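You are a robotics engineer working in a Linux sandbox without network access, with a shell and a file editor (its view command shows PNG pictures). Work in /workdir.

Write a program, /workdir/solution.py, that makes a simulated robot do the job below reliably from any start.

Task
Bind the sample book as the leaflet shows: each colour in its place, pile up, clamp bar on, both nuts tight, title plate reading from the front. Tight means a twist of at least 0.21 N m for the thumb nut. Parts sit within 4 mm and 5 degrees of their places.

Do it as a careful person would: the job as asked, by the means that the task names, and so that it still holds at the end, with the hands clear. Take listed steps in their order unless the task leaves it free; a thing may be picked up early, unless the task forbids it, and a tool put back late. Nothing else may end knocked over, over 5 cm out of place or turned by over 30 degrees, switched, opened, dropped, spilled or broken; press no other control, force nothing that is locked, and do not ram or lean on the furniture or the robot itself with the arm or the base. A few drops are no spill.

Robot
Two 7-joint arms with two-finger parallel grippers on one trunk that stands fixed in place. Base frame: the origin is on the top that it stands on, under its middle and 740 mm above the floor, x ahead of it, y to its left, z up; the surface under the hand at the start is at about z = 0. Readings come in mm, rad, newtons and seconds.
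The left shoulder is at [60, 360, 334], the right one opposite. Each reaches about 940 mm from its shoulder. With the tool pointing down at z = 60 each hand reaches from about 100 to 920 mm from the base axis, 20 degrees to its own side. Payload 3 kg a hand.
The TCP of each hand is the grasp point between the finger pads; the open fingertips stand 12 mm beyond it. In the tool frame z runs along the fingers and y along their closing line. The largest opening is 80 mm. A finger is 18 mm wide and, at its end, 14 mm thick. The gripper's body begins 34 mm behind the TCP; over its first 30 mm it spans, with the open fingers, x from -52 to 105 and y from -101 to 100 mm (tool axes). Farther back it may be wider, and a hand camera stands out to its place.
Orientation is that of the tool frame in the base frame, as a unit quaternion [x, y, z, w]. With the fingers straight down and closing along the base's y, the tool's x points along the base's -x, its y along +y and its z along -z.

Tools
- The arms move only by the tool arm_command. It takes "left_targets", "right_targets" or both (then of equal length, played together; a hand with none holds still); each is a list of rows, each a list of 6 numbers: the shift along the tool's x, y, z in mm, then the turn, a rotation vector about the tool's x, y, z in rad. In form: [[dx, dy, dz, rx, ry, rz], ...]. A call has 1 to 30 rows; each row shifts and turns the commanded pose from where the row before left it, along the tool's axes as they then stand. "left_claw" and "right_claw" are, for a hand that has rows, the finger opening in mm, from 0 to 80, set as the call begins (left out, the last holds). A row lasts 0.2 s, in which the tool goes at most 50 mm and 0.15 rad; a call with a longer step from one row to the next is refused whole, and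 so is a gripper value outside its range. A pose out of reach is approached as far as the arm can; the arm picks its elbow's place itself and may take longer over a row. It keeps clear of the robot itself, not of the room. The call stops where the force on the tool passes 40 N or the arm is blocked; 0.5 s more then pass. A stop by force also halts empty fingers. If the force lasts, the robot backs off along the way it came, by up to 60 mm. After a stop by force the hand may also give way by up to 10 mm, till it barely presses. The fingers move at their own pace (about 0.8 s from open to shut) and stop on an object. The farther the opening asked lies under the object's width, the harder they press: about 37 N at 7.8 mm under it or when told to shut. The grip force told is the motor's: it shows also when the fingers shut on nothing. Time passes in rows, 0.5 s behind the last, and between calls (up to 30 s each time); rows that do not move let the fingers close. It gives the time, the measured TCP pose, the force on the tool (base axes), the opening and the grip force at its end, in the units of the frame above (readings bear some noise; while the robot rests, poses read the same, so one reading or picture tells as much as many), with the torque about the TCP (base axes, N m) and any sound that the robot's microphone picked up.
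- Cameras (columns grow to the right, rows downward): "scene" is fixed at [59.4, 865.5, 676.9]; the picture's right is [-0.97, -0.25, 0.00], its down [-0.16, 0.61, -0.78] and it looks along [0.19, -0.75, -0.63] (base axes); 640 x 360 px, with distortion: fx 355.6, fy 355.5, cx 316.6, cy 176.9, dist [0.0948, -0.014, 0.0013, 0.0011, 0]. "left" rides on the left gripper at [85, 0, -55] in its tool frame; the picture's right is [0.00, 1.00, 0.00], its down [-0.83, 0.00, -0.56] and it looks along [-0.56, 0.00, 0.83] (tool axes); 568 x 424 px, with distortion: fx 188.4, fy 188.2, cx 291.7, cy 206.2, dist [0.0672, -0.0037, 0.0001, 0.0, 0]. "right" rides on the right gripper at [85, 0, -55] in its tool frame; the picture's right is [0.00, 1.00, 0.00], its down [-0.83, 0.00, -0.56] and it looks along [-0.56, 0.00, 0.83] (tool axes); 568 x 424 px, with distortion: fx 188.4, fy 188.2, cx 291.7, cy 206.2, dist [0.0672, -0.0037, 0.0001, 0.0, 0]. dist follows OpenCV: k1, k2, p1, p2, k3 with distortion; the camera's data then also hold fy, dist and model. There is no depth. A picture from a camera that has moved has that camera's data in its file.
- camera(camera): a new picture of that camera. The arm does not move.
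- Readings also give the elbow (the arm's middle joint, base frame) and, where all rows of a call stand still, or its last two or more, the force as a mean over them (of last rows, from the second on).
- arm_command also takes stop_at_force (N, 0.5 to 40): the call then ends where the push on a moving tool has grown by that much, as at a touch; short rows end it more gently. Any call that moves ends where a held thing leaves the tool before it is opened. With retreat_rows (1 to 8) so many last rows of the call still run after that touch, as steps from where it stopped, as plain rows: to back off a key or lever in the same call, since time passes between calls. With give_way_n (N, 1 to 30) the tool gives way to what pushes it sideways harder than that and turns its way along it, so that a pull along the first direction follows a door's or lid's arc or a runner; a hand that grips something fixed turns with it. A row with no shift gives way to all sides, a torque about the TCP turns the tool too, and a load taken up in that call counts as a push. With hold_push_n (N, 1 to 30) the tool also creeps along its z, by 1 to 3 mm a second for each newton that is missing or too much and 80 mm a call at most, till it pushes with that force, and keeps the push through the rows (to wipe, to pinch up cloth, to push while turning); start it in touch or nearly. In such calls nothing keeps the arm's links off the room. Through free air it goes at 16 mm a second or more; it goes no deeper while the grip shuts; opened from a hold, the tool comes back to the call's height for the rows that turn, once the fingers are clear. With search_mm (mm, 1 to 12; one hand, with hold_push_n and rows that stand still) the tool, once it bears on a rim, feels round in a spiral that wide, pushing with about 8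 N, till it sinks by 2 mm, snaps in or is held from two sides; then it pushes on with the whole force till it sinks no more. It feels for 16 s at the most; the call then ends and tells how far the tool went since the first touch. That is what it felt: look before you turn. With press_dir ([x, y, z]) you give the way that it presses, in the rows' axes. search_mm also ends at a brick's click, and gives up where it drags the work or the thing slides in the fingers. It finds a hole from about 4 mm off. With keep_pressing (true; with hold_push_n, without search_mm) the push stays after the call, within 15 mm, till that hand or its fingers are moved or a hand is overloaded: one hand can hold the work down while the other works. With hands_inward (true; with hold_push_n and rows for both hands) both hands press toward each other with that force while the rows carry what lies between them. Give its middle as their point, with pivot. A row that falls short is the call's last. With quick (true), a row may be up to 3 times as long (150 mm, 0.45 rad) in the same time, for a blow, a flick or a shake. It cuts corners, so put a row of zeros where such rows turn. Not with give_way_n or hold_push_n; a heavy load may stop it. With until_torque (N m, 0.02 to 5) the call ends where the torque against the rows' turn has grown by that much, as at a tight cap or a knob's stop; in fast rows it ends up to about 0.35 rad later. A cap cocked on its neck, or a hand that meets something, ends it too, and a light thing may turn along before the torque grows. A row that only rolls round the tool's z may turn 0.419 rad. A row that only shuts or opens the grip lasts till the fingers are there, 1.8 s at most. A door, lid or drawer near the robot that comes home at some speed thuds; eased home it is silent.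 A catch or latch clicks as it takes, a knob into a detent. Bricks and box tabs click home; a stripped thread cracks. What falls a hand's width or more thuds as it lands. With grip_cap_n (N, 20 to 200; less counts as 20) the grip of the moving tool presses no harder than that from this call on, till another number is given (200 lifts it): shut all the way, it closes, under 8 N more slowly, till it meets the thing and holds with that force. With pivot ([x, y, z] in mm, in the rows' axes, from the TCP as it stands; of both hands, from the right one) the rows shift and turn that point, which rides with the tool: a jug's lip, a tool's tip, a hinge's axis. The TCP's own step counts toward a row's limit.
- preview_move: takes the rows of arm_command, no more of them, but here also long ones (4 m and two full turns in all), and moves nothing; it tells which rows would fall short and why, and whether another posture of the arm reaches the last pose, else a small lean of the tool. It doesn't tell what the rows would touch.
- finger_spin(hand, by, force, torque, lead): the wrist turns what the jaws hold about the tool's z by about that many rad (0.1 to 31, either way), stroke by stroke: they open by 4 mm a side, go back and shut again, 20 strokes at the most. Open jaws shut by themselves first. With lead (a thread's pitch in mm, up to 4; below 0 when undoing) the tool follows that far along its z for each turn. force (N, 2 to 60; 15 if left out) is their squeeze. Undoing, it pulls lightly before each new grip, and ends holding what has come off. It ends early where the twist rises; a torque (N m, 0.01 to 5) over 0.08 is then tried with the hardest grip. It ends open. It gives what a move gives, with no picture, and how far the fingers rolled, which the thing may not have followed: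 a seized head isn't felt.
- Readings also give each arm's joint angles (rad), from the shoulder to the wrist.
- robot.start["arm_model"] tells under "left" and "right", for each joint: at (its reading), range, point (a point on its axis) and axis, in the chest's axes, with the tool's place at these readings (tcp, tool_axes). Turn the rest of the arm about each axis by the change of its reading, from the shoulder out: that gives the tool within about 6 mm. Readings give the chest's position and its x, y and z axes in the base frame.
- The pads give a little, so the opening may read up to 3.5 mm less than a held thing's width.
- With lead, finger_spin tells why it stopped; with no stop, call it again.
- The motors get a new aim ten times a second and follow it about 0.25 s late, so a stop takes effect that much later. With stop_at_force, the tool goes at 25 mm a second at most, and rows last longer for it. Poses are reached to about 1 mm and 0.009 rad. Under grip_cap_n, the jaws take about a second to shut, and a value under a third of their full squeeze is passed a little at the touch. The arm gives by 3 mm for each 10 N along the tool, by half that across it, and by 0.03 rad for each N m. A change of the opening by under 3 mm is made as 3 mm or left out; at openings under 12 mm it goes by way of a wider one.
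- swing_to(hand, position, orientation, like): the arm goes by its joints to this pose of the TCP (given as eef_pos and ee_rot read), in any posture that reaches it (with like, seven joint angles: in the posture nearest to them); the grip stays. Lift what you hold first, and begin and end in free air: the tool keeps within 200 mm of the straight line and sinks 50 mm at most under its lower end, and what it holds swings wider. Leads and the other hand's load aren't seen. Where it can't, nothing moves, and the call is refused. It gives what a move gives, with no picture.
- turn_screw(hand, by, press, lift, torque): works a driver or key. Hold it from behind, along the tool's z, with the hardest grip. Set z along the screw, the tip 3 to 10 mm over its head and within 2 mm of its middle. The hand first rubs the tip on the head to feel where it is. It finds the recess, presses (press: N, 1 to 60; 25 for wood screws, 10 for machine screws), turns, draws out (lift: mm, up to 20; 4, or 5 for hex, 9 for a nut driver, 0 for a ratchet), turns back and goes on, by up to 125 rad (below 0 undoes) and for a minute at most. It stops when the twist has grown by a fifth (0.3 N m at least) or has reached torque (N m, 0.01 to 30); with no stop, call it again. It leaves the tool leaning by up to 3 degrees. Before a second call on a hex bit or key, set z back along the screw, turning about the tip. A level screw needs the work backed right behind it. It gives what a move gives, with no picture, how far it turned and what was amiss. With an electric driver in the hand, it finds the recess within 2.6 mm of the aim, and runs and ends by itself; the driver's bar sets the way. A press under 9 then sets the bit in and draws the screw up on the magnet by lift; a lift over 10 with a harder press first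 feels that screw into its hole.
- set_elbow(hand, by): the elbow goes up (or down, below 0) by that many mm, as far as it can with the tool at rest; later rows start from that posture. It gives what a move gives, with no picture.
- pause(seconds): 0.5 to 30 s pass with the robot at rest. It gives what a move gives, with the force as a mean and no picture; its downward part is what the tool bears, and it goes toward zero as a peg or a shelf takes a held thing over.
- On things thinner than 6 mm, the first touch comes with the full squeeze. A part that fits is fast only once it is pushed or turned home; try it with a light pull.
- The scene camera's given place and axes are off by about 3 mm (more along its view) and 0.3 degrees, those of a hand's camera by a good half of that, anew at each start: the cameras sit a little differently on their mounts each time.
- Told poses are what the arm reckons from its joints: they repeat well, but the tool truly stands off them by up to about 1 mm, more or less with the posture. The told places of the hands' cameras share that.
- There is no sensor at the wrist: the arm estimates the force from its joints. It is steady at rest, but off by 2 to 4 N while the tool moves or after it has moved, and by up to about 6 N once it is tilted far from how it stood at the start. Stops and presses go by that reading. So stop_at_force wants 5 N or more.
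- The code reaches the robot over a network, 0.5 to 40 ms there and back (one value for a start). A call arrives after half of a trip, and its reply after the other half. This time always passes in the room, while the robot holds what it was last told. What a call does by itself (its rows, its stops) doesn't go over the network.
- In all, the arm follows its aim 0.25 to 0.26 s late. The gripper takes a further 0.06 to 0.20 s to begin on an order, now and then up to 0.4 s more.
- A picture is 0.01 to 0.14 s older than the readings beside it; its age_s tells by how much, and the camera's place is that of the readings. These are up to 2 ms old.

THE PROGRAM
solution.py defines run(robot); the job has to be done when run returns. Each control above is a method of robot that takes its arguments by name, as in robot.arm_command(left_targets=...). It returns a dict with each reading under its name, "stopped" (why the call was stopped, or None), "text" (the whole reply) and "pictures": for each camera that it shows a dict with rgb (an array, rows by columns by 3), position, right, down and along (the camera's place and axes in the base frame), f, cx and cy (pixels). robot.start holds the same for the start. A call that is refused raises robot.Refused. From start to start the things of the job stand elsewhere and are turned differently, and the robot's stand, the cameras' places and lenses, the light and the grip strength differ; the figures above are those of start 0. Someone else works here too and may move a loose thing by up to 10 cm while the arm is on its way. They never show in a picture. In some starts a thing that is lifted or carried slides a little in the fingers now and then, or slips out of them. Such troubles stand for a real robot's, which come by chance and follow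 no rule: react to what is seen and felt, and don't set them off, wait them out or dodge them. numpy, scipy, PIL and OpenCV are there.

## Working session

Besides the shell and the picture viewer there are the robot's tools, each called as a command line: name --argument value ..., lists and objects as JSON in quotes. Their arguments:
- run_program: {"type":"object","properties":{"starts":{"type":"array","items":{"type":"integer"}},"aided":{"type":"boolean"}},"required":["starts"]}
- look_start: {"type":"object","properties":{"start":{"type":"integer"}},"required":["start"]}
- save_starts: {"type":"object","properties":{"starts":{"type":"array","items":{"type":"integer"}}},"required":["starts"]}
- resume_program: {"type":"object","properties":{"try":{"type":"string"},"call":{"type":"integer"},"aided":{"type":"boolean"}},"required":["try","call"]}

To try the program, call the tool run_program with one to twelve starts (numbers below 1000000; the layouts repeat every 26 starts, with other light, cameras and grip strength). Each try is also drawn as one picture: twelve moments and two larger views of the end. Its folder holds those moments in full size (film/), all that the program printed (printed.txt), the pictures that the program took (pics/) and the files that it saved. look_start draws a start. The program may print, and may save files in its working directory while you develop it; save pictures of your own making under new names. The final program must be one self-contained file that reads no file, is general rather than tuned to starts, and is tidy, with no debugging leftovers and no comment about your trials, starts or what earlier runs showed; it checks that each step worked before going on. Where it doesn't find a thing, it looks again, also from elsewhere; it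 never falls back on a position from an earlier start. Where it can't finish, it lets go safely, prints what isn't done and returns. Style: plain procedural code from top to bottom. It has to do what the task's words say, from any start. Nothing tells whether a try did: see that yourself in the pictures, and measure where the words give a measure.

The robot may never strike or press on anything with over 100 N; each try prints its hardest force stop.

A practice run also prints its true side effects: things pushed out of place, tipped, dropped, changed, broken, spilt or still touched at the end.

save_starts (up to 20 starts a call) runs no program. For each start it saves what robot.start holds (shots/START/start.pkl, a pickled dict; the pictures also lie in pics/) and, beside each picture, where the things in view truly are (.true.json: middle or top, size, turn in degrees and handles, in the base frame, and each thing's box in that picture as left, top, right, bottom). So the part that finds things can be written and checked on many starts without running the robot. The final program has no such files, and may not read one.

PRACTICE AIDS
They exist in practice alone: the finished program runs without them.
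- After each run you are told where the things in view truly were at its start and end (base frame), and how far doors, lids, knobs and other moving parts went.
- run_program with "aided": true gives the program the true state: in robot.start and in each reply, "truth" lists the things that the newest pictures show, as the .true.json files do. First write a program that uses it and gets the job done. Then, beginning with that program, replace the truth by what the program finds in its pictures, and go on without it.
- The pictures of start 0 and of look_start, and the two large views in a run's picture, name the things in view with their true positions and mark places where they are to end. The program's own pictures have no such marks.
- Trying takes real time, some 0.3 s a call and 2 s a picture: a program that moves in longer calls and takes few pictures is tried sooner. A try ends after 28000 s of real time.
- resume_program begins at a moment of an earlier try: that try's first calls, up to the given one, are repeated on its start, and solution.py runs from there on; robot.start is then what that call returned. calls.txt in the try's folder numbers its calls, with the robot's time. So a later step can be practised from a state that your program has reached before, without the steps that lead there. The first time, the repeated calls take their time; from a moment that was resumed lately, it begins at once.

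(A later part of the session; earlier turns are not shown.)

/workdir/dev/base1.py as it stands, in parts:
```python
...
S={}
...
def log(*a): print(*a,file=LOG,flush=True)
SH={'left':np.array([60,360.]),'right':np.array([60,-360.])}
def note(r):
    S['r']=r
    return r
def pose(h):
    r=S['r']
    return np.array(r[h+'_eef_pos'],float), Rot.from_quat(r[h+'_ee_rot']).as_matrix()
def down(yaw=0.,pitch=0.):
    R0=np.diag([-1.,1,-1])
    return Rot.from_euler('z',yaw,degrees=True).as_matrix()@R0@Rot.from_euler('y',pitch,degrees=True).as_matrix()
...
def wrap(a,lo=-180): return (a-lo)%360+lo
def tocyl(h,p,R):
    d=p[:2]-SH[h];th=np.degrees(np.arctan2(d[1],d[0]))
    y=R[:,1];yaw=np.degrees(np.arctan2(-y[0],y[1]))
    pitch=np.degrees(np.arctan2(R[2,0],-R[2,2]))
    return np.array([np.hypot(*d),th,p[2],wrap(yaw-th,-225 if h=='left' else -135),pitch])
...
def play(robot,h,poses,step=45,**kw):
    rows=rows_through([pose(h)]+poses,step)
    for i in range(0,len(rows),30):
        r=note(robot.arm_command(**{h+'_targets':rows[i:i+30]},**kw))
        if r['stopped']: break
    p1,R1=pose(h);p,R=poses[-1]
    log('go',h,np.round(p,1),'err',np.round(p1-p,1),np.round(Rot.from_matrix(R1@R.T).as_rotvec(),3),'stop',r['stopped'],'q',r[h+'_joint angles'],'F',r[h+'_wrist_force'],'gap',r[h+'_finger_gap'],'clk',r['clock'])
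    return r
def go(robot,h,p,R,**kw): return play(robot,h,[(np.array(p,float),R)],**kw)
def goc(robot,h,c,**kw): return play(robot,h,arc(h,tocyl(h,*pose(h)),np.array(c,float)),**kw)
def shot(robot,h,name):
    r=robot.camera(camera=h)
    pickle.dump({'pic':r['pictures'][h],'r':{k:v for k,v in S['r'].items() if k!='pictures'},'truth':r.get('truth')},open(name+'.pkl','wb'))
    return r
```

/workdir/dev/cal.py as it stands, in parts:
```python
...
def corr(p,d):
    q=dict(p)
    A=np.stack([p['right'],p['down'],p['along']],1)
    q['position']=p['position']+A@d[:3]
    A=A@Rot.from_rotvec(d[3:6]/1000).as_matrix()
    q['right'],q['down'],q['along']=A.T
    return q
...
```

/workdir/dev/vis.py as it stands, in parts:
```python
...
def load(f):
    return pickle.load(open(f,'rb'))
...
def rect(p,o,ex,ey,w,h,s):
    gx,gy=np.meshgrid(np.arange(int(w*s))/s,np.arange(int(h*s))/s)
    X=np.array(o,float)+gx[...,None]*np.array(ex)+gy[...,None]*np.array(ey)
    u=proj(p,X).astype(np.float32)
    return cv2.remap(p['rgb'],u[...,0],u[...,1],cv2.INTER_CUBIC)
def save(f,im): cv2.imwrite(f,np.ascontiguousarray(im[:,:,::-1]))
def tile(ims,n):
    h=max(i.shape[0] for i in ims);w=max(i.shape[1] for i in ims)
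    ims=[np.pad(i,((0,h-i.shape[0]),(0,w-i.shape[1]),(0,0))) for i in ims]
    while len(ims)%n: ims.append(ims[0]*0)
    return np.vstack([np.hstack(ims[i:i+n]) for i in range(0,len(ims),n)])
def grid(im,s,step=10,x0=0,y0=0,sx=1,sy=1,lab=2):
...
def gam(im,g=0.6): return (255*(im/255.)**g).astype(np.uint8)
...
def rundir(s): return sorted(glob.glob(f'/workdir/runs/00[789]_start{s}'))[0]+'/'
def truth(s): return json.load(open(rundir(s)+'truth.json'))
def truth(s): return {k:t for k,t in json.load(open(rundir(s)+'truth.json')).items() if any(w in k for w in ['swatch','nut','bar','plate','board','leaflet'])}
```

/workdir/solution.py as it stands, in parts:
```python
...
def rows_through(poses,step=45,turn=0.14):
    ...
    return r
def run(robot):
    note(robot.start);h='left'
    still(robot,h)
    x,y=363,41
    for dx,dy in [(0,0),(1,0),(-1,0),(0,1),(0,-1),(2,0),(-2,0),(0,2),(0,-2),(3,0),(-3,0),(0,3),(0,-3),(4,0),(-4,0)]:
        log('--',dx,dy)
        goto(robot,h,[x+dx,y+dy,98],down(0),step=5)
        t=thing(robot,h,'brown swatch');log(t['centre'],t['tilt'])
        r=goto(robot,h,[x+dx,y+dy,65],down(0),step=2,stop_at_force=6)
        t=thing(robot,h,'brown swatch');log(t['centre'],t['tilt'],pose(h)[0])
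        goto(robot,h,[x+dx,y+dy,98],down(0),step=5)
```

View /workdir/dev/a.png

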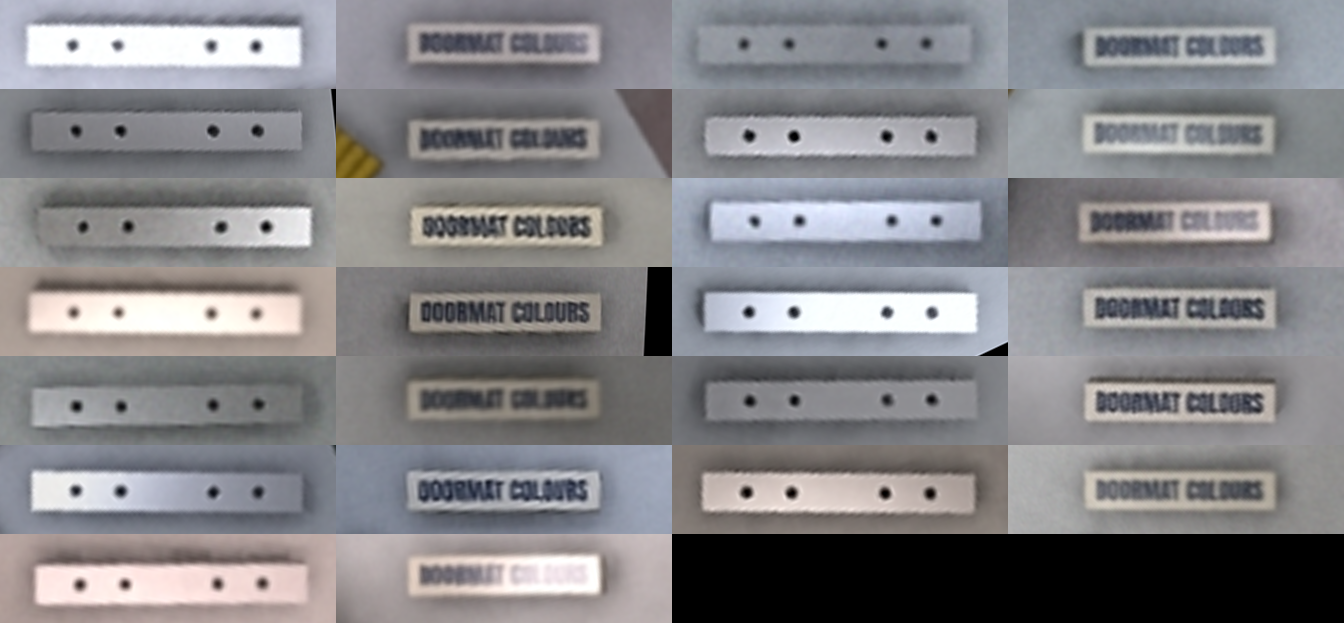

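```bash
cd /workdir && cp dev/base1.py dev/base3.py && python3 - <<'E'
s=open('/workdir/dev/base3.py').read()
s=s.replace("'gap',r[h+'_finger_gap'],'clk',r['clock'])","'gap',r[h+'_finger_gap'])").replace("'stop',r['stopped']","'stop',(r['stopped'] or '')[:70]")
s+='''
def things(robot,h,name):
    return [t for t in robot.camera(camera=h)['truth'] if t['name']==name]
def thing(robot,h,name):
    t=things(robot,h,name);return t[0] if t else None
def rel(robot,h,d,step=45,**kw):
    p,R=pose(h)
    return go(robot,h,p+np.array(d,float),R,step=step,**kw)
def claw(robot,h,g,**kw):
    return note(robot.arm_command(**{h+'_targets':[[0]*6],h+'_claw':g},**kw))
def via(robot,h,p,R,**kw):
    c=tocyl(h,np.array(p,float),R);c0=tocyl(h,*pose(h))
    if c0[2]<105: rel(robot,h,[0,0,110-c0[2]],step=25)
    c1=c.copy();c1[2]=max(c[2],110)
    goc(robot,h,c1,**kw)
    return go(robot,h,p,R,step=25)
def park(robot,h):
    p,R=pose(h);go(robot,h,[p[0],p[1],max(p[2],200)],R)
    goc(robot,h,[400,62*(1 if h=='left' else -1),340,0,0])
def okyaw(h,p,yaw):
    d=np.array(p[:2])-SH[h];psi=wrap(yaw-np.degrees(np.arctan2(d[1],d[0])),-225 if h=='left' else -135)
    return -195<psi*(1 if h=='left' else -1)<105
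def pick(robot,h,name,p,yawoff,z,gap,flip=False):
    via(robot,h,[*p[:2],110],down(np.degrees(np.arctan2(p[1]-SH[h][1],p[0]-SH[h][0]))),**{h+'_claw':gap})
    for zz in (110,50):
        t=min(things(robot,h,name),key=lambda t:np.hypot(t['centre'][0]-p[0],t['centre'][1]-p[1]));p=t['centre']
        yaw=t['yaw']+yawoff if yawoff is not None else np.degrees(np.arctan2(p[1]-SH[h][1],p[0]-SH[h][0]))
        f=0 if okyaw(h,p,yaw) else 180
        if zz==110: via(robot,h,[*p[:2],110],down(yaw+f))
        go(robot,h,[*p[:2],50],down(yaw+f))
    go(robot,h,[*p[:2],z],down(yaw+f),step=10)
    claw(robot,h,0);log('PICK',name,f,S['r'][h+'_finger_gap'],S['r'][h+'_grip_force'])
    shot(robot,h,'grip_'+name.split()[0])
    rel(robot,h,[0,0,110-z],step=20)
    return f
def put(robot,h,name,local,yaw,zh,zin,zend,tag):
    b=S['board']
    via(robot,h,[b['centre'][0]+(10 if abs(wrap(yaw))>90 else -10),b['centre'][1]+local[1],110],down(yaw))
    b=S['board']=thing(robot,h,'sample board')
    shot(robot,h,'view_'+tag)
    a=np.radians(b['yaw']+90);tgt=np.array(b['centre'][:2])+np.array([[np.cos(a),-np.sin(a)],[np.sin(a),np.cos(a)]])@local
    R=down(yaw+b['yaw']+90)
    go(robot,h,[*tgt,110],R);go(robot,h,[*tgt,zh],R,step=10)
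    t=min(things(robot,h,name),key=lambda t:np.hypot(*(t['centre'][:2]-tgt)));log(t)
    p=pose(h)[0][:2]+tgt-t['centre'][:2]
    for d in [(0,0),(1.3,0),(-1.3,0),(0,1.3),(0,-1.3),(1.5,1.5),(-1.5,1.5),(1.5,-1.5),(-1.5,-1.5)]:
        go(robot,h,[*(p+d),zh],R,step=5)
        go(robot,h,[*(p+d),zend],R,step=2.5,stop_at_force=7)
        if pose(h)[0][2]<zin: break
        rel(robot,h,[0,0,zh-pose(h)[0][2]],step=5)
    log('PUT',name,d,pose(h)[0],min(things(robot,h,name),key=lambda t:np.hypot(*(t['centre'][:2]-tgt))))
    shot(robot,h,'seat_'+tag)
def letgo(robot,h,name,g):
    claw(robot,h,g);rel(robot,h,[0,0,115-pose(h)[0][2]],step=20);log('LEFT',things(robot,h,name),thing(robot,h,'sample board'))
def drag(robot,h,name,p,top,dist,lean,push):
    th=np.degrees(np.arctan2(p[1]-SH[h][1],p[0]-SH[h][0]));u=np.array([np.cos(np.radians(th)),np.sin(np.radians(th)),0])
    R=down(th,lean)
    via(robot,h,np.array([*p[:2],110])+u*170,R,**{h+'_claw':0})
    go(robot,h,np.array([*p[:2],top+60])+u*60,R)
    p=min(things(robot,h,name),key=lambda t:np.hypot(t['centre'][0]-p[0],t['centre'][1]-p[1]))['centre']
    c=np.array([*p[:2],top])-R@np.array([-9,0,12])
    go(robot,h,c+[0,0,8],R,step=15)
    go(robot,h,c+[0,0,-4],R,step=1.5,stop_at_force=6)
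    shot(robot,h,'drag_'+name.split()[0])
    rel(robot,h,u*dist,step=8,hold_push_n=push,press_dir=[float(v) for v in R.T@[0,0,-1]])
    log('DRAG',p,pose(h)[0],things(robot,h,name))
    rel(robot,h,[0,0,30])
'''
open('/workdir/dev/base3.py','w').write(s)
s+='''
def run(robot):
    note(robot.start)
    for k,s in (('left',1),('right',-1)):
        p,R=pose(k);go(robot,k,[p[0],p[1],380],R);goc(robot,k,[400,62*s,360,0,0])
    S['board']={'centre':[340,85,0],'yaw':-90}
    drag(robot,'left','purple swatch',[179,238],9,150,32,8)
    drag(robot,'left','thumb nut',[311,374],15,40,20,8)
    park(robot,'left')
    drag(robot,'right','thumb nut',[307,-309],15,40,20,8)
'''
open('/workdir/solution.py','w').write(s)
E
```

```text
(no output)
```

run_program --starts '[1]' --aided true

```text
start 1: the program ran to its end; ended at 52 s after 37 calls; force stops 2, the hardest at 40 N; side effects: none; picture: runs/013_start1/film.png
truly, at the start (base frame, mm): grey swatch middle [436.0, -66.0, 5.0], turned -88.0 degrees; brown swatch middle [395.0, 247.0, 5.0], turned -85.0 degrees; red swatch middle [423.0, 333.0, 5.0], turned -94.0 degrees; blue swatch middle [391.0, -211.0, 5.0], turned -86.0 degrees; beige swatch middle [557.0, -241.0, 5.0], turned 16.0 degrees; orange swatch middle [591.0, 460.0, 5.0], turned -47.0 degrees; green swatch middle [274.0, -78.0, 5.0], turned -112.0 degrees; purple swatch middle [179.0, 238.0, 5.0], turned -6.0 degrees; black swatch middle [137.0, 121.0, 5.0], turned 17.0 degrees; yellow swatch middle [150.0, -157.0, 5.0], turned 118.0 degrees; clamp bar middle [385.0, 560.0, 5.0], turned -89.0 degrees; title plate middle [398.0, -356.0, 7.0], turned -50.0 degrees; thumb nut middle [311.0, 373.0, 8.0], turned 156.0 degrees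; thumb nut middle [307.0, -309.0, 8.0], turned 15.0 degrees; leaflet middle [629.0, 85.0, 133.0], turned -90.0 degrees; sample board middle [340.0, 85.0, 39.0], turned -90.0 degrees
truly, at the end (base frame, mm): grey swatch middle [436.0, -66.0, 5.0], turned -88.0 degrees; brown swatch middle [395.0, 247.0, 5.0], turned -85.0 degrees; red swatch middle [423.0, 333.0, 5.0], turned -94.0 degrees; blue swatch middle [391.0, -211.0, 5.0], turned -86.0 degrees; beige swatch middle [557.0, -241.0, 5.0], turned 16.0 degrees; orange swatch middle [591.0, 460.0, 5.0], turned -47.0 degrees; green swatch middle [274.0, -78.0, 5.0], turned -112.0 degrees; purple swatch middle [208.0, 209.0, 5.0], turned -7.0 degrees; black swatch middle [137.0, 121.0, 5.0], turned 17.0 degrees; yellow swatch middle [150.0, -157.0, 5.0], turned 118.0 degrees; clamp bar middle [385.0, 560.0, 5.0], turned -89.0 degrees; title plate middle [398.0, -356.0, 7.0], turned -50.0 degrees; thumb nut middle [312.0, 373.0, 8.0], turned 156.0 degrees; thumb nut middle [307.0, -310.0, 8.0], turned 15.0 degrees; sample board middle [361.0, 68.0, 39.0], turned -89.0 degrees; green packet middle [220.0, 898.0, 9.0], turned -93.0 degrees
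truly, parts that move: kit box inner wall turns from 90 (shut) to 0 (open) degrees: -0 at the start, -0 to -0 on the way, -0 at the end
```

```bash
cd /workdir && d=$(ls -d runs/013*) && tail -n +5 $d/log.txt | cut -c1-230
```

```text
go left [297.7 116.3 110. ] err [-0.5  0.2 -0.8] [ 0.003  0.003 -0.002] stop  q [0.447, 0.154, 0.342, 2.522, -0.058, 1.04, 0.045] F [1.2, -0.4, 1.7] gap 0.0
go left [297.7 116.3 110. ] err [-0.6  0.4 -0.3] [-0.002 -0.006  0.001] stop  q [0.449, 0.145, 0.344, 2.531, -0.058, 1.03, 0.049] F [1.2, -0.6, 1.7] gap 0.0
go left [220.9 195.   69. ] err [0.9 0.1 0.4] [ 0.     0.002 -0.001] stop  q [0.438, 0.049, 0.349, 2.861, -0.026, 0.796, 0.016] F [1.8, -2.7, 1.0] gap 0.0
go left [178.1 238.9  31.9] err [-0.3  0.3 -0. ] [-0.001  0.002  0.002] stop  q [0.433, 0.129, 0.319, 3.014, -0.108, 0.569, 0.072] F [1.2, -1.3, 2.6] gap 0.0
go left [178.1 238.9  19.9] err [ 0.7 -0.9  4.5] [ 0.     0.002 -0.001] stop stopped in row 8 (left hand): the force on the tool changed by as much q [0.438, 0.175, 0.298, 3.0, -0.148, 0.539, 0.099] F [0.4, -1.0, 3.3] gap 0.0
go left [283.5 130.6  24.4] err [-33.   34.3   0.1] [ 0.002  0.006 -0.   ] stop stopped in row 15 (left hand): the force on the tool passed its limit  q [0.459, 0.304, 0.293, 2.697, -0.154, 0.726, 0.11] F [0.3, -0.2, 2.0] gap 0.0
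DRAG [179.0, 238.0, 5.0] [250.5 164.9  24.5] [{'name': 'purple swatch', 'centre': [208.0, 209.0, 5.0], 'size': [56.0, 94.0, 9.0], 'yaw': -7.0, 'tilt': 0, 'foot_top_z': [0.0, 9.0]}]
go left [250.5 164.9  54.5] err [-0.7  0.6  0. ] [-0.001 -0.002  0.001] stop  q [0.443, 0.19, 0.328, 2.724, -0.093, 0.805, 0.068] F [-0.4, -1.9, 1.9] gap 0.0
go left [249.8 165.5 110. ] err [ 0.2 -0.4  0.5] [-0.003 -0.001  0.   ] stop  q [0.44, -0.012, 0.36, 2.74, 0.007, 0.976, -0.009] F [0.5, -0.3, 1.2] gap 0.0
go left [480.7 383.5 110. ] err [-0.3  0.  -0.2] [-0.002  0.001  0.002] stop  q [0.007, 0.209, -0.061, 2.41, 0.019, 0.873, -0.014] F [-0.2, -1.4, 0.1] gap 0.0
go left [480.7 383.5 110. ] err [-0.1  0.  -0.1] [-0.     0.001 -0.001] stop  q [0.007, 0.209, -0.061, 2.41, 0.016, 0.873, -0.012] F [-0.1, -1.4, 0.2] gap 0.0
go left [370.9 377.3  75. ] err [-0.1  0.4  0. ] [-0.    -0.001  0.001] stop  q [0.009, 0.08, -0.063, 2.765, 0.009, 0.646, -0.007] F [1.5, 0.1, -0.4] gap 0.0
go left [306.7 372.8  37.4] err [ 0.6  0.4 -0.2] [-0.     0.001  0.001] stop  q [0.009, 0.124, -0.056, 2.932, 0.023, 0.435, -0.014] F [2.3, -0.6, -0.5] gap 0.0
go left [306.7 372.8  25.4] err [ 0.  -0.3  4.2] [-0.     0.001  0.001] stop stopped in row 7 (left hand): the force on the tool changed by as much q [0.009, 0.159, -0.051, 2.927, 0.031, 0.405, -0.017] F [0.9, 0.1, 1.0] gap 0.0
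go left [346.6 374.7  29.6] err [-31.2  -1.9   0.9] [-0.     0.002 -0.   ] stop stopped in row 3 (left hand): the force on the tool passed its limit a q [0.009, 0.168, -0.051, 2.902, 0.03, 0.424, -0.017] F [0.4, 1.0, -0.4] gap 0.0
DRAG [311.0, 373.0, 8.0] [315.4 372.8  30.5] [{'name': 'thumb nut', 'centre': [312.0, 373.0, 8.0], 'size': [28.0, 28.0, 15.0], 'yaw': 156.0, 'tilt': 0, 'foot_top_z': [0.0, 15.0]}, {'name': 'thumb nut', 'centre': [307.0, -309.0, 8.
go left [315.4 372.8  60.5] err [0.  0.2 0.4] [-0.    -0.004 -0.002] stop  q [0.012, 0.028, -0.061, 2.927, 0.007, 0.532, 0.0] F [1.1, 0.6, -0.4] gap 0.0
go left [315.4 373.  200. ] err [-0.1  0.  -0.6] [0. 0. 0.] stop  q [-0.002, -0.494, -0.054, 2.894, -0.026, 1.089, 0.026] F [0.0, 0.5, -0.7] gap 0.0
go left [247.8 713.2 340. ] err [ 1.8 -0.8 -0.3] [ 0.002  0.004 -0.003] stop  q [-0.597, -0.506, -0.44, 2.51, -0.236, 1.11, 0.199] F [-0.2, 0.6, 0.0] gap 0.0
go right [ 473.5 -274.6  110. ] err [ 0.3 -0.6  0.3] [ 0.003 -0.001 -0.001] stop  q [0.141, 0.209, 0.059, 2.409, -0.012, 0.871, 0.007] F [1.6, 0.5, 1.2] gap 0.0
go right [ 473.5 -274.6  110. ] err [-0.4  0.8  0. ] [ 0.003 -0.001 -0.001] stop  q [0.143, 0.209, 0.061, 2.41, -0.012, 0.871, 0.009] F [2.3, -0.2, 1.1] gap 0.0
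go right [ 365.8 -296.9   75. ] err [ 0.1 -0.5  0.8] [-0.007 -0.    -0.001] stop  q [0.141, 0.08, 0.061, 2.759, -0.019, 0.651, 0.017] F [1.5, 1.2, 0.7] gap 0.0
go right [ 302.7 -309.9   37.4] err [-0.2 -0.   0.1] [ 0.001  0.007 -0.   ] stop  q [0.136, 0.124, 0.059, 2.929, -0.019, 0.443, 0.012] F [1.5, -0.6, 0.1] gap 0.0
go right [ 302.7 -309.9   25.4] err [-0.2  0.1  4. ] [ 0.004 -0.001  0.001] stop stopped in row 8 (right hand): the force on the tool changed by as muc q [0.136, 0.161, 0.056, 2.927, -0.024, 0.401, 0.012] F [0.2, -0.9, 1.4] gap 0.
go right [ 341.7 -301.7   29.4] err [ 0.   0.3 -5.5] [0. 0. 0.] stop  q [0.14, 0.236, 0.054, 2.803, -0.03, 0.452, 0.017] F [-1.3, 0.4, 2.1] gap 0.0
DRAG [307.0, -309.0, 8.0] [ 341.7 -301.4   23.9] [{'name': 'thumb nut', 'centre': [312.0, 373.0, 8.0], 'size': [28.0, 28.0, 15.0], 'yaw': 156.0, 'tilt': 0, 'foot_top_z': [0.0, 15.0]}, {'name': 'thumb nut', 'centre': [307.0, -310.0
go right [ 341.7 -301.4   53.9] err [ 0.4 -0.1  0.3] [ 0.    -0.002  0.   ] stop  q [0.134, 0.113, 0.065, 2.827, -0.01, 0.546, 0.005] F [1.6, 0.7, -1.0] gap 0.0
```

```bash
cd /workdir
cp dev/base3.py solution.py && cat >> solution.py <<'E'
import re
def first_short(robot,h,poses):
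    rows=rows_through([pose(h)]+poses,4000,7)
    t=robot.preview_move(**{h+'_targets':rows})['text']
    m=re.search(r'row (\d+): ([^;)]*)',t)
    return (int(m.group(1))-1,m.group(2)[:60]) if m else (None,t[-40:])
def run(robot):
    note(robot.start)
    for k,s in (('left',1),('right',-1)):
        p,R=pose(k);go(robot,k,[p[0],p[1],380],R);goc(robot,k,[400,62*s,360,0,0])
    h='right'
    for ang in (-45,-10):
      u=np.array([np.cos(np.radians(ang)),np.sin(np.radians(ang)),0]);c=np.array([60,360,0.])
      for beta in (180,150,135,120,105,90,45,0):
        yaw=ang+beta
        via(robot,h,c+u*270+[0,0,115],down(yaw))
        for z in (15,):
            rs=[270,230,220]+list(range(210,85,-5))
            i,t=first_short(robot,h,[(c+u*r+[0,0,z],down(yaw)) for r in rs])
            log('COL',ang,beta,z,rs[i] if i is not None else None,t)
    for yaw in (180,135,90,45,0):
        via(robot,h,[250,0,115],down(yaw))
        rs=[250,200]+list(range(190,55,-5))
        i,t=first_short(robot,h,[(np.array([r,0,15.]),down(yaw)) for r in rs])
        log('POLE',yaw,rs[i] if i is not None else None,t)
    for y in (100,160,220,300,400):
        via(robot,h,[260,y,115],down(150))
        rs=[250,220]+list(range(200,30,-10))
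        i,t=first_short(robot,h,[(np.array([r,y,15.]),down(150)) for r in rs])
        log('CROSS',y,rs[i] if i is not None else None,t)
    log(robot.preview_move(right_targets=[[0,0,1,0,0,0]]).keys())
E
```

```text
(no output)
```

run_program --starts '[1]' --aided true

```text
start 1: the program ran to its end; ended at 83 s after 84 calls; force stops 0; side effects: none; picture: runs/014_start1/film.png
truly, at the start (base frame, mm): grey swatch middle [436.0, -66.0, 5.0], turned -88.0 degrees; brown swatch middle [395.0, 247.0, 5.0], turned -85.0 degrees; red swatch middle [423.0, 333.0, 5.0], turned -94.0 degrees; blue swatch middle [391.0, -211.0, 5.0], turned -86.0 degrees; beige swatch middle [557.0, -241.0, 5.0], turned 16.0 degrees; orange swatch middle [591.0, 460.0, 5.0], turned -47.0 degrees; green swatch middle [274.0, -78.0, 5.0], turned -112.0 degrees; purple swatch middle [179.0, 238.0, 5.0], turned -6.0 degrees; black swatch middle [137.0, 121.0, 5.0], turned 17.0 degrees; yellow swatch middle [150.0, -157.0, 5.0], turned 118.0 degrees; clamp bar middle [385.0, 560.0, 5.0], turned -89.0 degrees; title plate middle [398.0, -356.0, 7.0], turned -50.0 degrees; thumb nut middle [311.0, 373.0, 8.0], turned 156.0 degrees; thumb nut middle [307.0, -309.0, 8.0], turned 15.0 degrees; leaflet middle [629.0, 85.0, 133.0], turned -90.0 degrees; sample board middle [340.0, 85.0, 39.0], turned -90.0 degrees
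truly, at the end (base frame, mm): grey swatch middle [436.0, -66.0, 5.0], turned -88.0 degrees; brown swatch middle [395.0, 247.0, 5.0], turned -85.0 degrees; red swatch middle [423.0, 333.0, 5.0], turned -94.0 degrees; blue swatch middle [391.0, -211.0, 5.0], turned -86.0 degrees; beige swatch middle [557.0, -241.0, 5.0], turned 16.0 degrees; orange swatch middle [591.0, 460.0, 5.0], turned -47.0 degrees; green swatch middle [274.0, -78.0, 5.0], turned -112.0 degrees; purple swatch middle [179.0, 238.0, 5.0], turned -6.0 degrees; black swatch middle [137.0, 121.0, 5.0], turned 17.0 degrees; yellow swatch middle [150.0, -157.0, 5.0], turned 118.0 degrees; clamp bar middle [385.0, 560.0, 5.0], turned -89.0 degrees; title plate middle [398.0, -356.0, 7.0], turned -50.0 degrees; thumb nut middle [311.0, 373.0, 8.0], turned 156.0 degrees; sample board middle [340.0, 85.0, 39.0], turned -90.0 degrees; green packet middle [220.0, 898.0, 9.0], turned -93.0 degrees; pink tin middle [310.0, 898.0, 9.0], turned -90.0 degrees
```

```bash
cd /workdir && d=$(ls -d runs/014*) && grep -v 'stop  q' $d/log.txt | cut -c1-200
```

```text
COL -45 180 15 150 the arm would meet the robot's body
COL -45 150 15 150 the arm would meet the robot's body
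COL -45 135 15 165 the arm would meet the robot's body
COL -45 120 15 190 the arm would meet the robot's body
COL -45 105 15 200 the arm would meet the robot's body
COL -45 90 15 205 the arm would meet the robot's body
COL -45 45 15 160 the arm would meet the robot's body
COL -45 0 15 210 the arm would meet the robot's body
COL -10 180 15 150 the arm would meet the robot's body
COL -10 150 15 150 the arm would meet the robot's body
COL -10 135 15 165 the arm would meet the robot's body
COL -10 120 15 185 the arm would meet the robot's body
COL -10 105 15 195 the arm would meet the robot's body
COL -10 90 15 200 the arm would meet the robot's body
COL -10 45 15 160 the arm would meet the robot's body
COL -10 0 15 205 the arm would meet the robot's body
POLE 180 80 the arm would meet the robot's body
POLE 135 90 the arm would meet the robot's body
POLE 90 135 the arm would meet the robot's body
POLE 45 85 the arm would meet the robot's body
POLE 0 140 the arm would meet the robot's body
CROSS 100 90 the arm would meet the robot's body
CROSS 160 None every row is in reach
CROSS 220 130 the arm would meet the robot's body
CROSS 300 200 the arm would meet the robot's body
CROSS 400 220 the arm would meet the other arm
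dict_keys(['stopped', 'text', 'every row is in reach', 'truth', 'pictures'])
```

```bash
cd /workdir/dev
cat > feas.py <<'E'
from vis import *
from scipy.spatial.transform import Rotation as Rot
import itertools
SH={'left':np.array([60,360.,334]),'right':np.array([60,-360.,334])}
def down(yaw=0.,pitch=0.):
    return Rot.from_euler('z',yaw,degrees=True).as_matrix()@np.diag([-1.,1,-1])@Rot.from_euler('y',pitch,degrees=True).as_matrix()
def boxes(g):
    B=[(-32,32,-101,101,-115,-34),(-52,-30,-20,20,-90,-50),(30,112,-20,20,-100,-50),(-50,50,-50,50,-260,-115)]
    for s in(1,-1):
        B+=[(-9,9,*sorted((s*g/2,s*(g/2+15))),-6,12),(-10,10,*sorted((s*g/2,s*(g/2+27))),-34,-6)]
    B=np.array(B,float);return B[:,::2],B[:,1::2]
def clear(p,R,g,P):
    lo,hi=boxes(g);L=(P[:,:3]-p)@R
    d=np.maximum(lo[:,None]-L,L-hi[:,None])
    return (np.linalg.norm(np.maximum(d,0),axis=2)+np.minimum(d.max(2),0)-P[:,3]).min()
def corners(p,R,g):
    lo,hi=boxes(g)
    C=np.array([np.where(m,hi,lo) for m in itertools.product([0,1],repeat=3)])
    return C@R.T+p
def outline(t,z):
    a=np.radians(t['yaw']);w,l=t['size'][:2];ex=np.array([np.cos(a),np.sin(a)]);ey=np.array([-ex[1],ex[0]])
    if t['name']=='thumb nut': return [[*t['centre'][:2],z,14] for z in(1,)]
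    return [[*(t['centre'][:2]+ex*i+ey*j),z,0] for i in np.linspace(-w/2,w/2,int(w/6)) for j in np.linspace(-l/2,l/2,int(l/6))]
def wrist(h,p,R):
    F=p-207*R[:,2];v=F-SH[h];u=v-(v@R[:,2])*R[:,2];u/=np.linalg.norm(u);W=F-88*u
    th=np.degrees(np.arctan2(*(F-SH[h])[1::-1]));yaw=np.degrees(np.arctan2(-R[0,1],R[1,1]))
    sd=1 if h=='left' else -1
    psi=((yaw-th)*sd+225)%360-225
    return W,np.linalg.norm(W-SH[h]),psi
ORDER=['grey swatch','brown swatch','red swatch','blue swatch','beige swatch','orange swatch','green swatch','purple swatch','black swatch','yellow swatch','clamp bar','thumb nutTrue','thumb nutFalse','title plate']
if __name__=='__main__':
 for s in range(26,52):
  T=truth(s);b=T['sample board']['centre'];lf=T['leaflet']['centre'];out=[]
  fix=[[60,y,z,102] for y in(360,-360) for z in range(0,400,20)]+[[0,0,z,33] for z in range(0,400,10)]
  fix+=[[b[0]+90,b[1]+y,z,3] for y in(-57,-29,29,57) for z in range(10,80,6)]+outline(T['sample board'],10)
  fix+=[[lf[0]-96.5+z*.51,lf[1]+y,z,0] for z in range(0,266,12) for y in range(-210,211,15)]+[[lf[0]+x,lf[1]+y,z,0] for y in(-210,210) for x in range(-96,97,12) for z in range(0,266,12) if x>-96.5+z*.51]
  for i,k in enumerate(ORDER):
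    t=T[k];P=np.array(fix+sum((outline(T[o],T[o]['size'][2]) for o in ORDER[i+1:]),[]),float)
    c=np.array([*t['centre'][:2],0.]);P=P[np.linalg.norm(P[:,:2]-c[:2],axis=1)<330]
    sw='swatch' in k;L=t['size'][1] if sw else t['size'][0];Wd=55 if sw else t['size'][1]
    yaw=t['yaw']+(90 if sw else 0);ex=np.array([np.cos(np.radians(yaw)),np.sin(np.radians(yaw)),0])
    cands=[]
    for h in SH:
      for turn in (range(0,360,30) if 'nut' in k else [0,180,15,-15,165,195,28,-28,152,208]+([90,270] if L==72 else [])):
        for lean in (0,15,-15,30,40):
          for f in ([0] if 'nut' in k or turn in(90,270) else (0,.25,-.25,.5,-.5,.75,-.75,1,-1)):
            mis=abs((turn+45)%90-45) if 'nut' not in k else 0
            cands.append((abs(lean)/10+abs(f)*3+mis/3+(4 if turn in(90,270) and L==72 else 0),h,turn,lean,f*(L/2-11),mis))
    cands.sort(key=lambda c:c[0]);res={}
    for mode in('std','flip'):
      for cost,h,turn,lean,off,mis in cands:
        R=down(yaw+turn,lean);p=c+ex*off+[0,0,2+12*np.cos(np.radians(lean))+9*abs(np.sin(np.radians(lean)))]
        g=min(80,(72 if L==72 and turn in(90,270) else Wd)/np.cos(np.radians(mis))+18*np.tan(np.radians(mis))+8)
        ok=True
        for q in(p,p-R[:,2]*25):
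            W,d,psi=wrist(h,q,R)
            if d>705 or (mode=='std' and (d<212 or not -200<psi<110)): ok=False
        if not ok: continue
        C=corners(p,R,g)
        if C[...,2].min()<1.5 or C[...,0].max()>b[0]+410 or clear(p,R,g,P)<2: continue
        res[mode]=(cost,h[0],turn,lean,round(off));break
      if res.get('std',[9])[0]<1.6: break
    if res.get('std',[9])[0]>=1.6: out.append('%s(%d,%d) %s | %s'%(k[:3] if sw else k.split()[1][:3].upper(),c[0],c[1],*[res[m][1:] if m in res else 'NONE' for m in('std','flip')]))
  print(s-26,';  '.join(out),flush=True)
E
time python3 feas.py
```

```text
0 
1 pur(179,238) ('r', 0, 0, -27) | ('l', 0, 0, -27)
2 bro(419,344) ('l', 0, 0, 52) | ('l', 0, 0, 52);  bei(566,-93) ('l', 0, -15, -47) | ('l', 0, -15, -47);  pur(201,450) ('l', 180, 40, 0) | ('l', 0, 0, -9);  bla(113,161) ('r', 0, 0, -19) | ('l', 0, 0, -19)
3 bro(417,129) ('l', 0, 0, 52) | ('l', 0, 0, 52);  bei(202,-447) ('r', 0, 30, 12) | ('r', 180, 0, 0)
4 gre(47,-184) ('l', 0, 15, 36) | ('l', 0, 15, 36)
5 bei(592,-254) ('r', -28, 30, 0) | ('r', -28, 30, 0);  pur(257,375) ('r', 180, -15, 36) | ('l', 0, 15, 36)
6 gre(86,-183) ('l', 15, 15, 36) | ('l', 15, 15, 36);  bla(130,33) ('r', 0, 15, 19) | ('l', 0, 15, 19)Traceback (most recent call last):
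  File "/workdir/dev/feas.py", line 60, in <module>
    if C[...,2].min()<1.5 or C[...,0].max()>b[0]+410 or clear(p,R,g,P)<2: continue
                                                        ~~~~~^^^^^^^^^
  File "/workdir/dev/feas.py", line 15, in clear
    return (np.linalg.norm(np.maximum(d,0),axis=2)+np.minimum(d.max(2),0)-P[:,3]).min()
           ~~~~~~~~~~~~~~~~~~~~~~~~~~~~~~~~~~~~~~~~~~~~~~~~~~~~~~~~~~~~~~~~~~~~~~~~~~^^
    return umr_minimum(a, axis, None, out, keepdims, initial, where)
ValueError: zero-size array to reduction operation minimum which has no identity

real	0m4.965s
user	0m4.893s
sys	0m0.229s
```

```bash
cd /workdir/dev && sed -i 's/axis=1)<330\]/axis=1)<520]/' feas.py && time python3 feas.py | tail -n +8
```

```text
7 bla(135,14) ('l', 0, 0, -19) | ('l', 0, 0, -19)
8 pur(242,496) ('l', 0, 30, 0) | ('l', 0, 0, 0);  bla(79,231) ('r', 180, -15, 19) | ('l', 180, -15, 19)
9 gre(179,-224) ('l', 15, -15, -36) | ('l', 15, -15, -36);  pur(198,341) NONE | ('l', 152, -15, 36)
10 bro(426,131) ('l', 0, 0, 52) | ('l', 0, 0, 52);  BAR(227,486) ('l', 0, -15, -18) | ('l', 0, 0, 0)
11 PLA(218,-439) ('l', -15, -15, -49) | ('l', -15, -15, -49)
12 gre(208,-304) ('r', 180, 40, -27) | ('r', 180, 30, -36);  yel(224,-494) ('r', 180, 30, 0) | ('r', 0, 0, 0)
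13 blu(551,-378) ('r', 0, 0, 44) | ('r', 0, 0, 44)
14 bro(429,35) ('l', 0, 0, 52) | ('l', 0, 0, 52);  NUT(212,-423) ('r', 210, 40, 0) | ('r', 60, 0, 0)
15 pur(539,315) ('l', 0, 0, -36) | ('l', 0, 0, -36);  PLA(246,-379) ('r', 0, 40, 12) | ('r', 0, 0, 37)
16 pur(196,481) ('l', 180, 30, 0) | ('l', 0, 0, 0);  yel(194,-272) ('l', 90, -15, 0) | ('l', 90, -15, 0)
17 gre(384,-56) NONE | NONE;  ora(225,443) ('l', 180, 30, 0) | ('l', 0, 0, 0)
18 pur(157,486) ('l', 180, 40, 0) | ('l', 0, 0, -18);  bla(145,190) ('r', 0, 0, 19) | ('l', 0, 0, 19)
19 NUT(247,-454) ('r', 210, 30, 0) | ('r', 0, 0, 0);  PLA(224,-539) ('r', 0, 30, 0) | ('r', 0, 0, 0)
20 
21 pur(230,385) ('l', 15, 40, 27) | ('l', 15, 30, 36)
22 gre(371,-64) ('l', -15, 0, -69) | ('l', -15, 0, -69);  gre(210,-242) ('l', 0, 0, -36) | ('l', 0, 0, -36);  bla(151,176) ('r', 0, 0, 19) | ('l', 0, 0, 19);  yel(106,57) ('l', 270, 0, 0) | ('l', 270, 0, 0)
23 pur(159,449) ('l', 0, 40, 36) | ('l', 0, 40, 36)
24 gre(430,-67) ('l', 0, 0, 52) | ('l', 0, 0, 52);  bro(433,229) ('l', 0, 0, 52) | ('l', 0, 0, 52);  pur(193,329) ('r', 180, 0, 27) | ('l', 180, 0, 27)
25 red(618,482) ('l', -15, 0, 58) | ('l', -15, 0, 58);  pur(148,479) ('l', 0, 40, 18) | ('l', 180, -15, 36);  bla(194,353) ('r', 180, -15, 12) | ('l', 180, -15, 12)
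real	0m24.229s
user	0m20.634s
sys	0m3.782s
```

```bash
cd /workdir/dev
cat > text.py <<'E'
from cal import *
x=np.load('c32.npy')
r=load('../runs/010_start32/plate.pkl');p=r['pic']
t=truth(32)['title plate'];c=np.array([*t['centre'][:2],13.]);a=np.radians(t['yaw']);ex=np.array([np.cos(a),np.sin(a),0]);ey=np.array([-np.sin(a),np.cos(a),0])
im=rect(p,c-ex*70+ey*20,ex,-ey,140,40,8)
p2=load('../runs/010_start32/g4.pkl')['pic'];p2=corr(p2,x[:6])
im2=rect(p2,[336.3-25,414.3+25,15],[1,0,0],[0,-1,0],50,50,8)
p3=corr(load('../runs/010_start32/g3.pkl')['pic'],x[:6])
im3=rect(p3,[336.3-25,414.3+25,15],[1,0,0],[0,-1,0],50,50,8)
save('a.png',tile([grid(gam(im),8,5,-70,20,1,-1),np.hstack([grid(gam(im2),8,5,-25,25,1,-1),grid(gam(im3),8,5,-25,25,1,-1)])],1))
E
python3 text.py
```

```text
(no output)
```

View /workdir/dev/a.png

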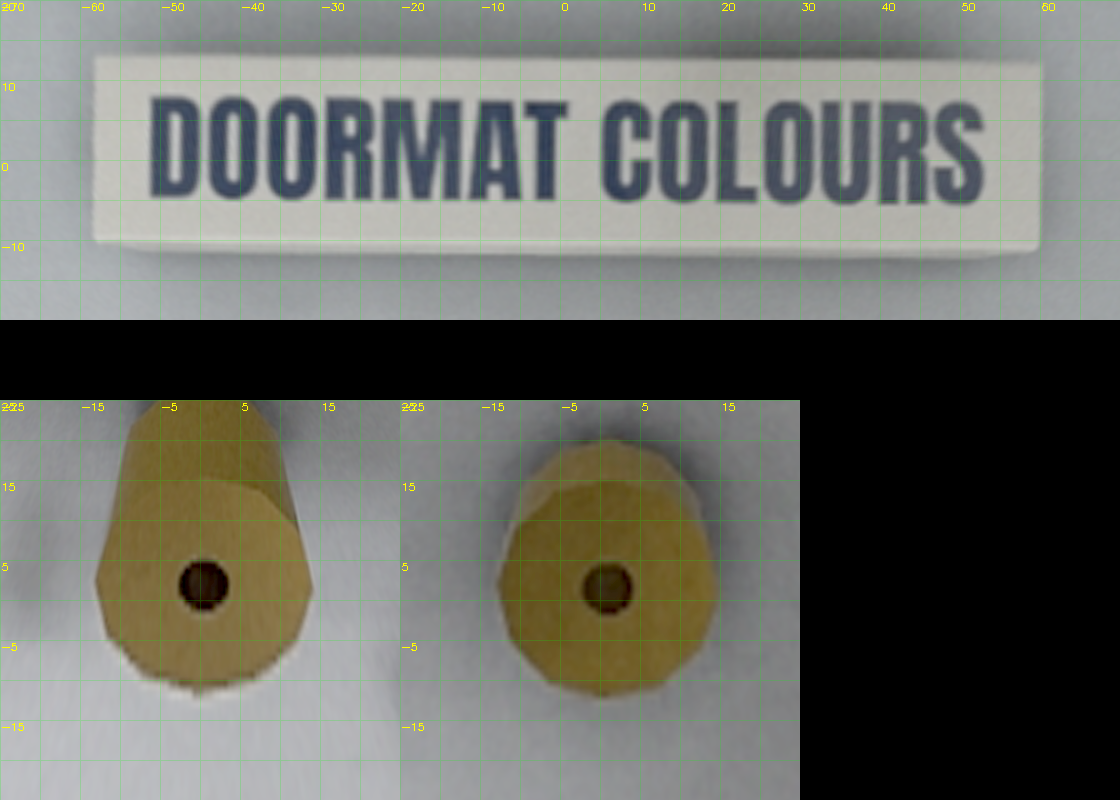

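```bash
cd /workdir/dev && cat > text2.py <<'E'
from cal import *
r=load('../runs/010_start32/plate.pkl');p=r['pic']
t=truth(32)['title plate'];c=np.array([*t['centre'][:2],13.]);a=np.radians(t['yaw']);ex=np.array([np.cos(a),np.sin(a),0]);ey=np.array([-np.sin(a),np.cos(a),0])
im=rect(p,c-ex*70+ey*20,ex,-ey,140,40,8)[...,0].astype(np.float32)
u,v=np.meshgrid(np.arange(-54,54,.125)+.06,np.arange(-7,7,.125)+.06)
th=np.radians(.5)
w=cv2.remap(im,(567+7.88*(u*np.cos(th)-v*np.sin(th))).astype(np.float32),(152+7.88*(v*np.cos(th)+u*np.sin(th))).astype(np.float32),1)
w=cv2.resize(w,(108,7),interpolation=cv2.INTER_AREA);w=(w.max()-w)/(w.max()-w.min())
for row in w: print('    "'+''.join('#' if x>.45 else '.' for x in row)+'",')
ims=[]
for s in (26,27,30,37):
    lf=truth(s)['leaflet']['centre'];p=load(rundir(s)+'leaf_left.pkl')['pic']
    up=np.array([np.cos(np.radians(63)),0,np.sin(np.radians(63))])
    o=np.array([lf[0]-96.5,lf[1]+220,0])+up*310
    ims.append(grid(gam(rect(p,o,[0,-1,0],-up,440,320,1.7)),1.7,20,220,310,-1,-1))
save('a.png',tile(ims,2))
E
python3 text2.py
```

```text
    ".######..#####...####..######..###...###...####.######.....#####..#####..###....#####.###.#########..#####..",
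    ".###.##.###.###.######.###.##.#####.#####.#####..####.....##############.###...######.###.#################.",
    ".###.##.###.###.##..##.######.#####.#####.######..###.....###.######.###.###...###.######.##########.###....",
    ".###.##.###.###.##..##.######.###########.######..###.....###....###.###.###...###.######.#########...####..",
    ".###.##.###.###.##..##.###.##.###.###.###.######..###.....###.######.###.###...###.##.###.######.######.###.",
    ".######..######.######.###.##.###.###.###.######..###.....#######.######.####..######.######.###.###.######.",
    "..####....###....####...##.##..#...#...#..##..##..##........###....####..#####..####....###...##.##...####..",
```

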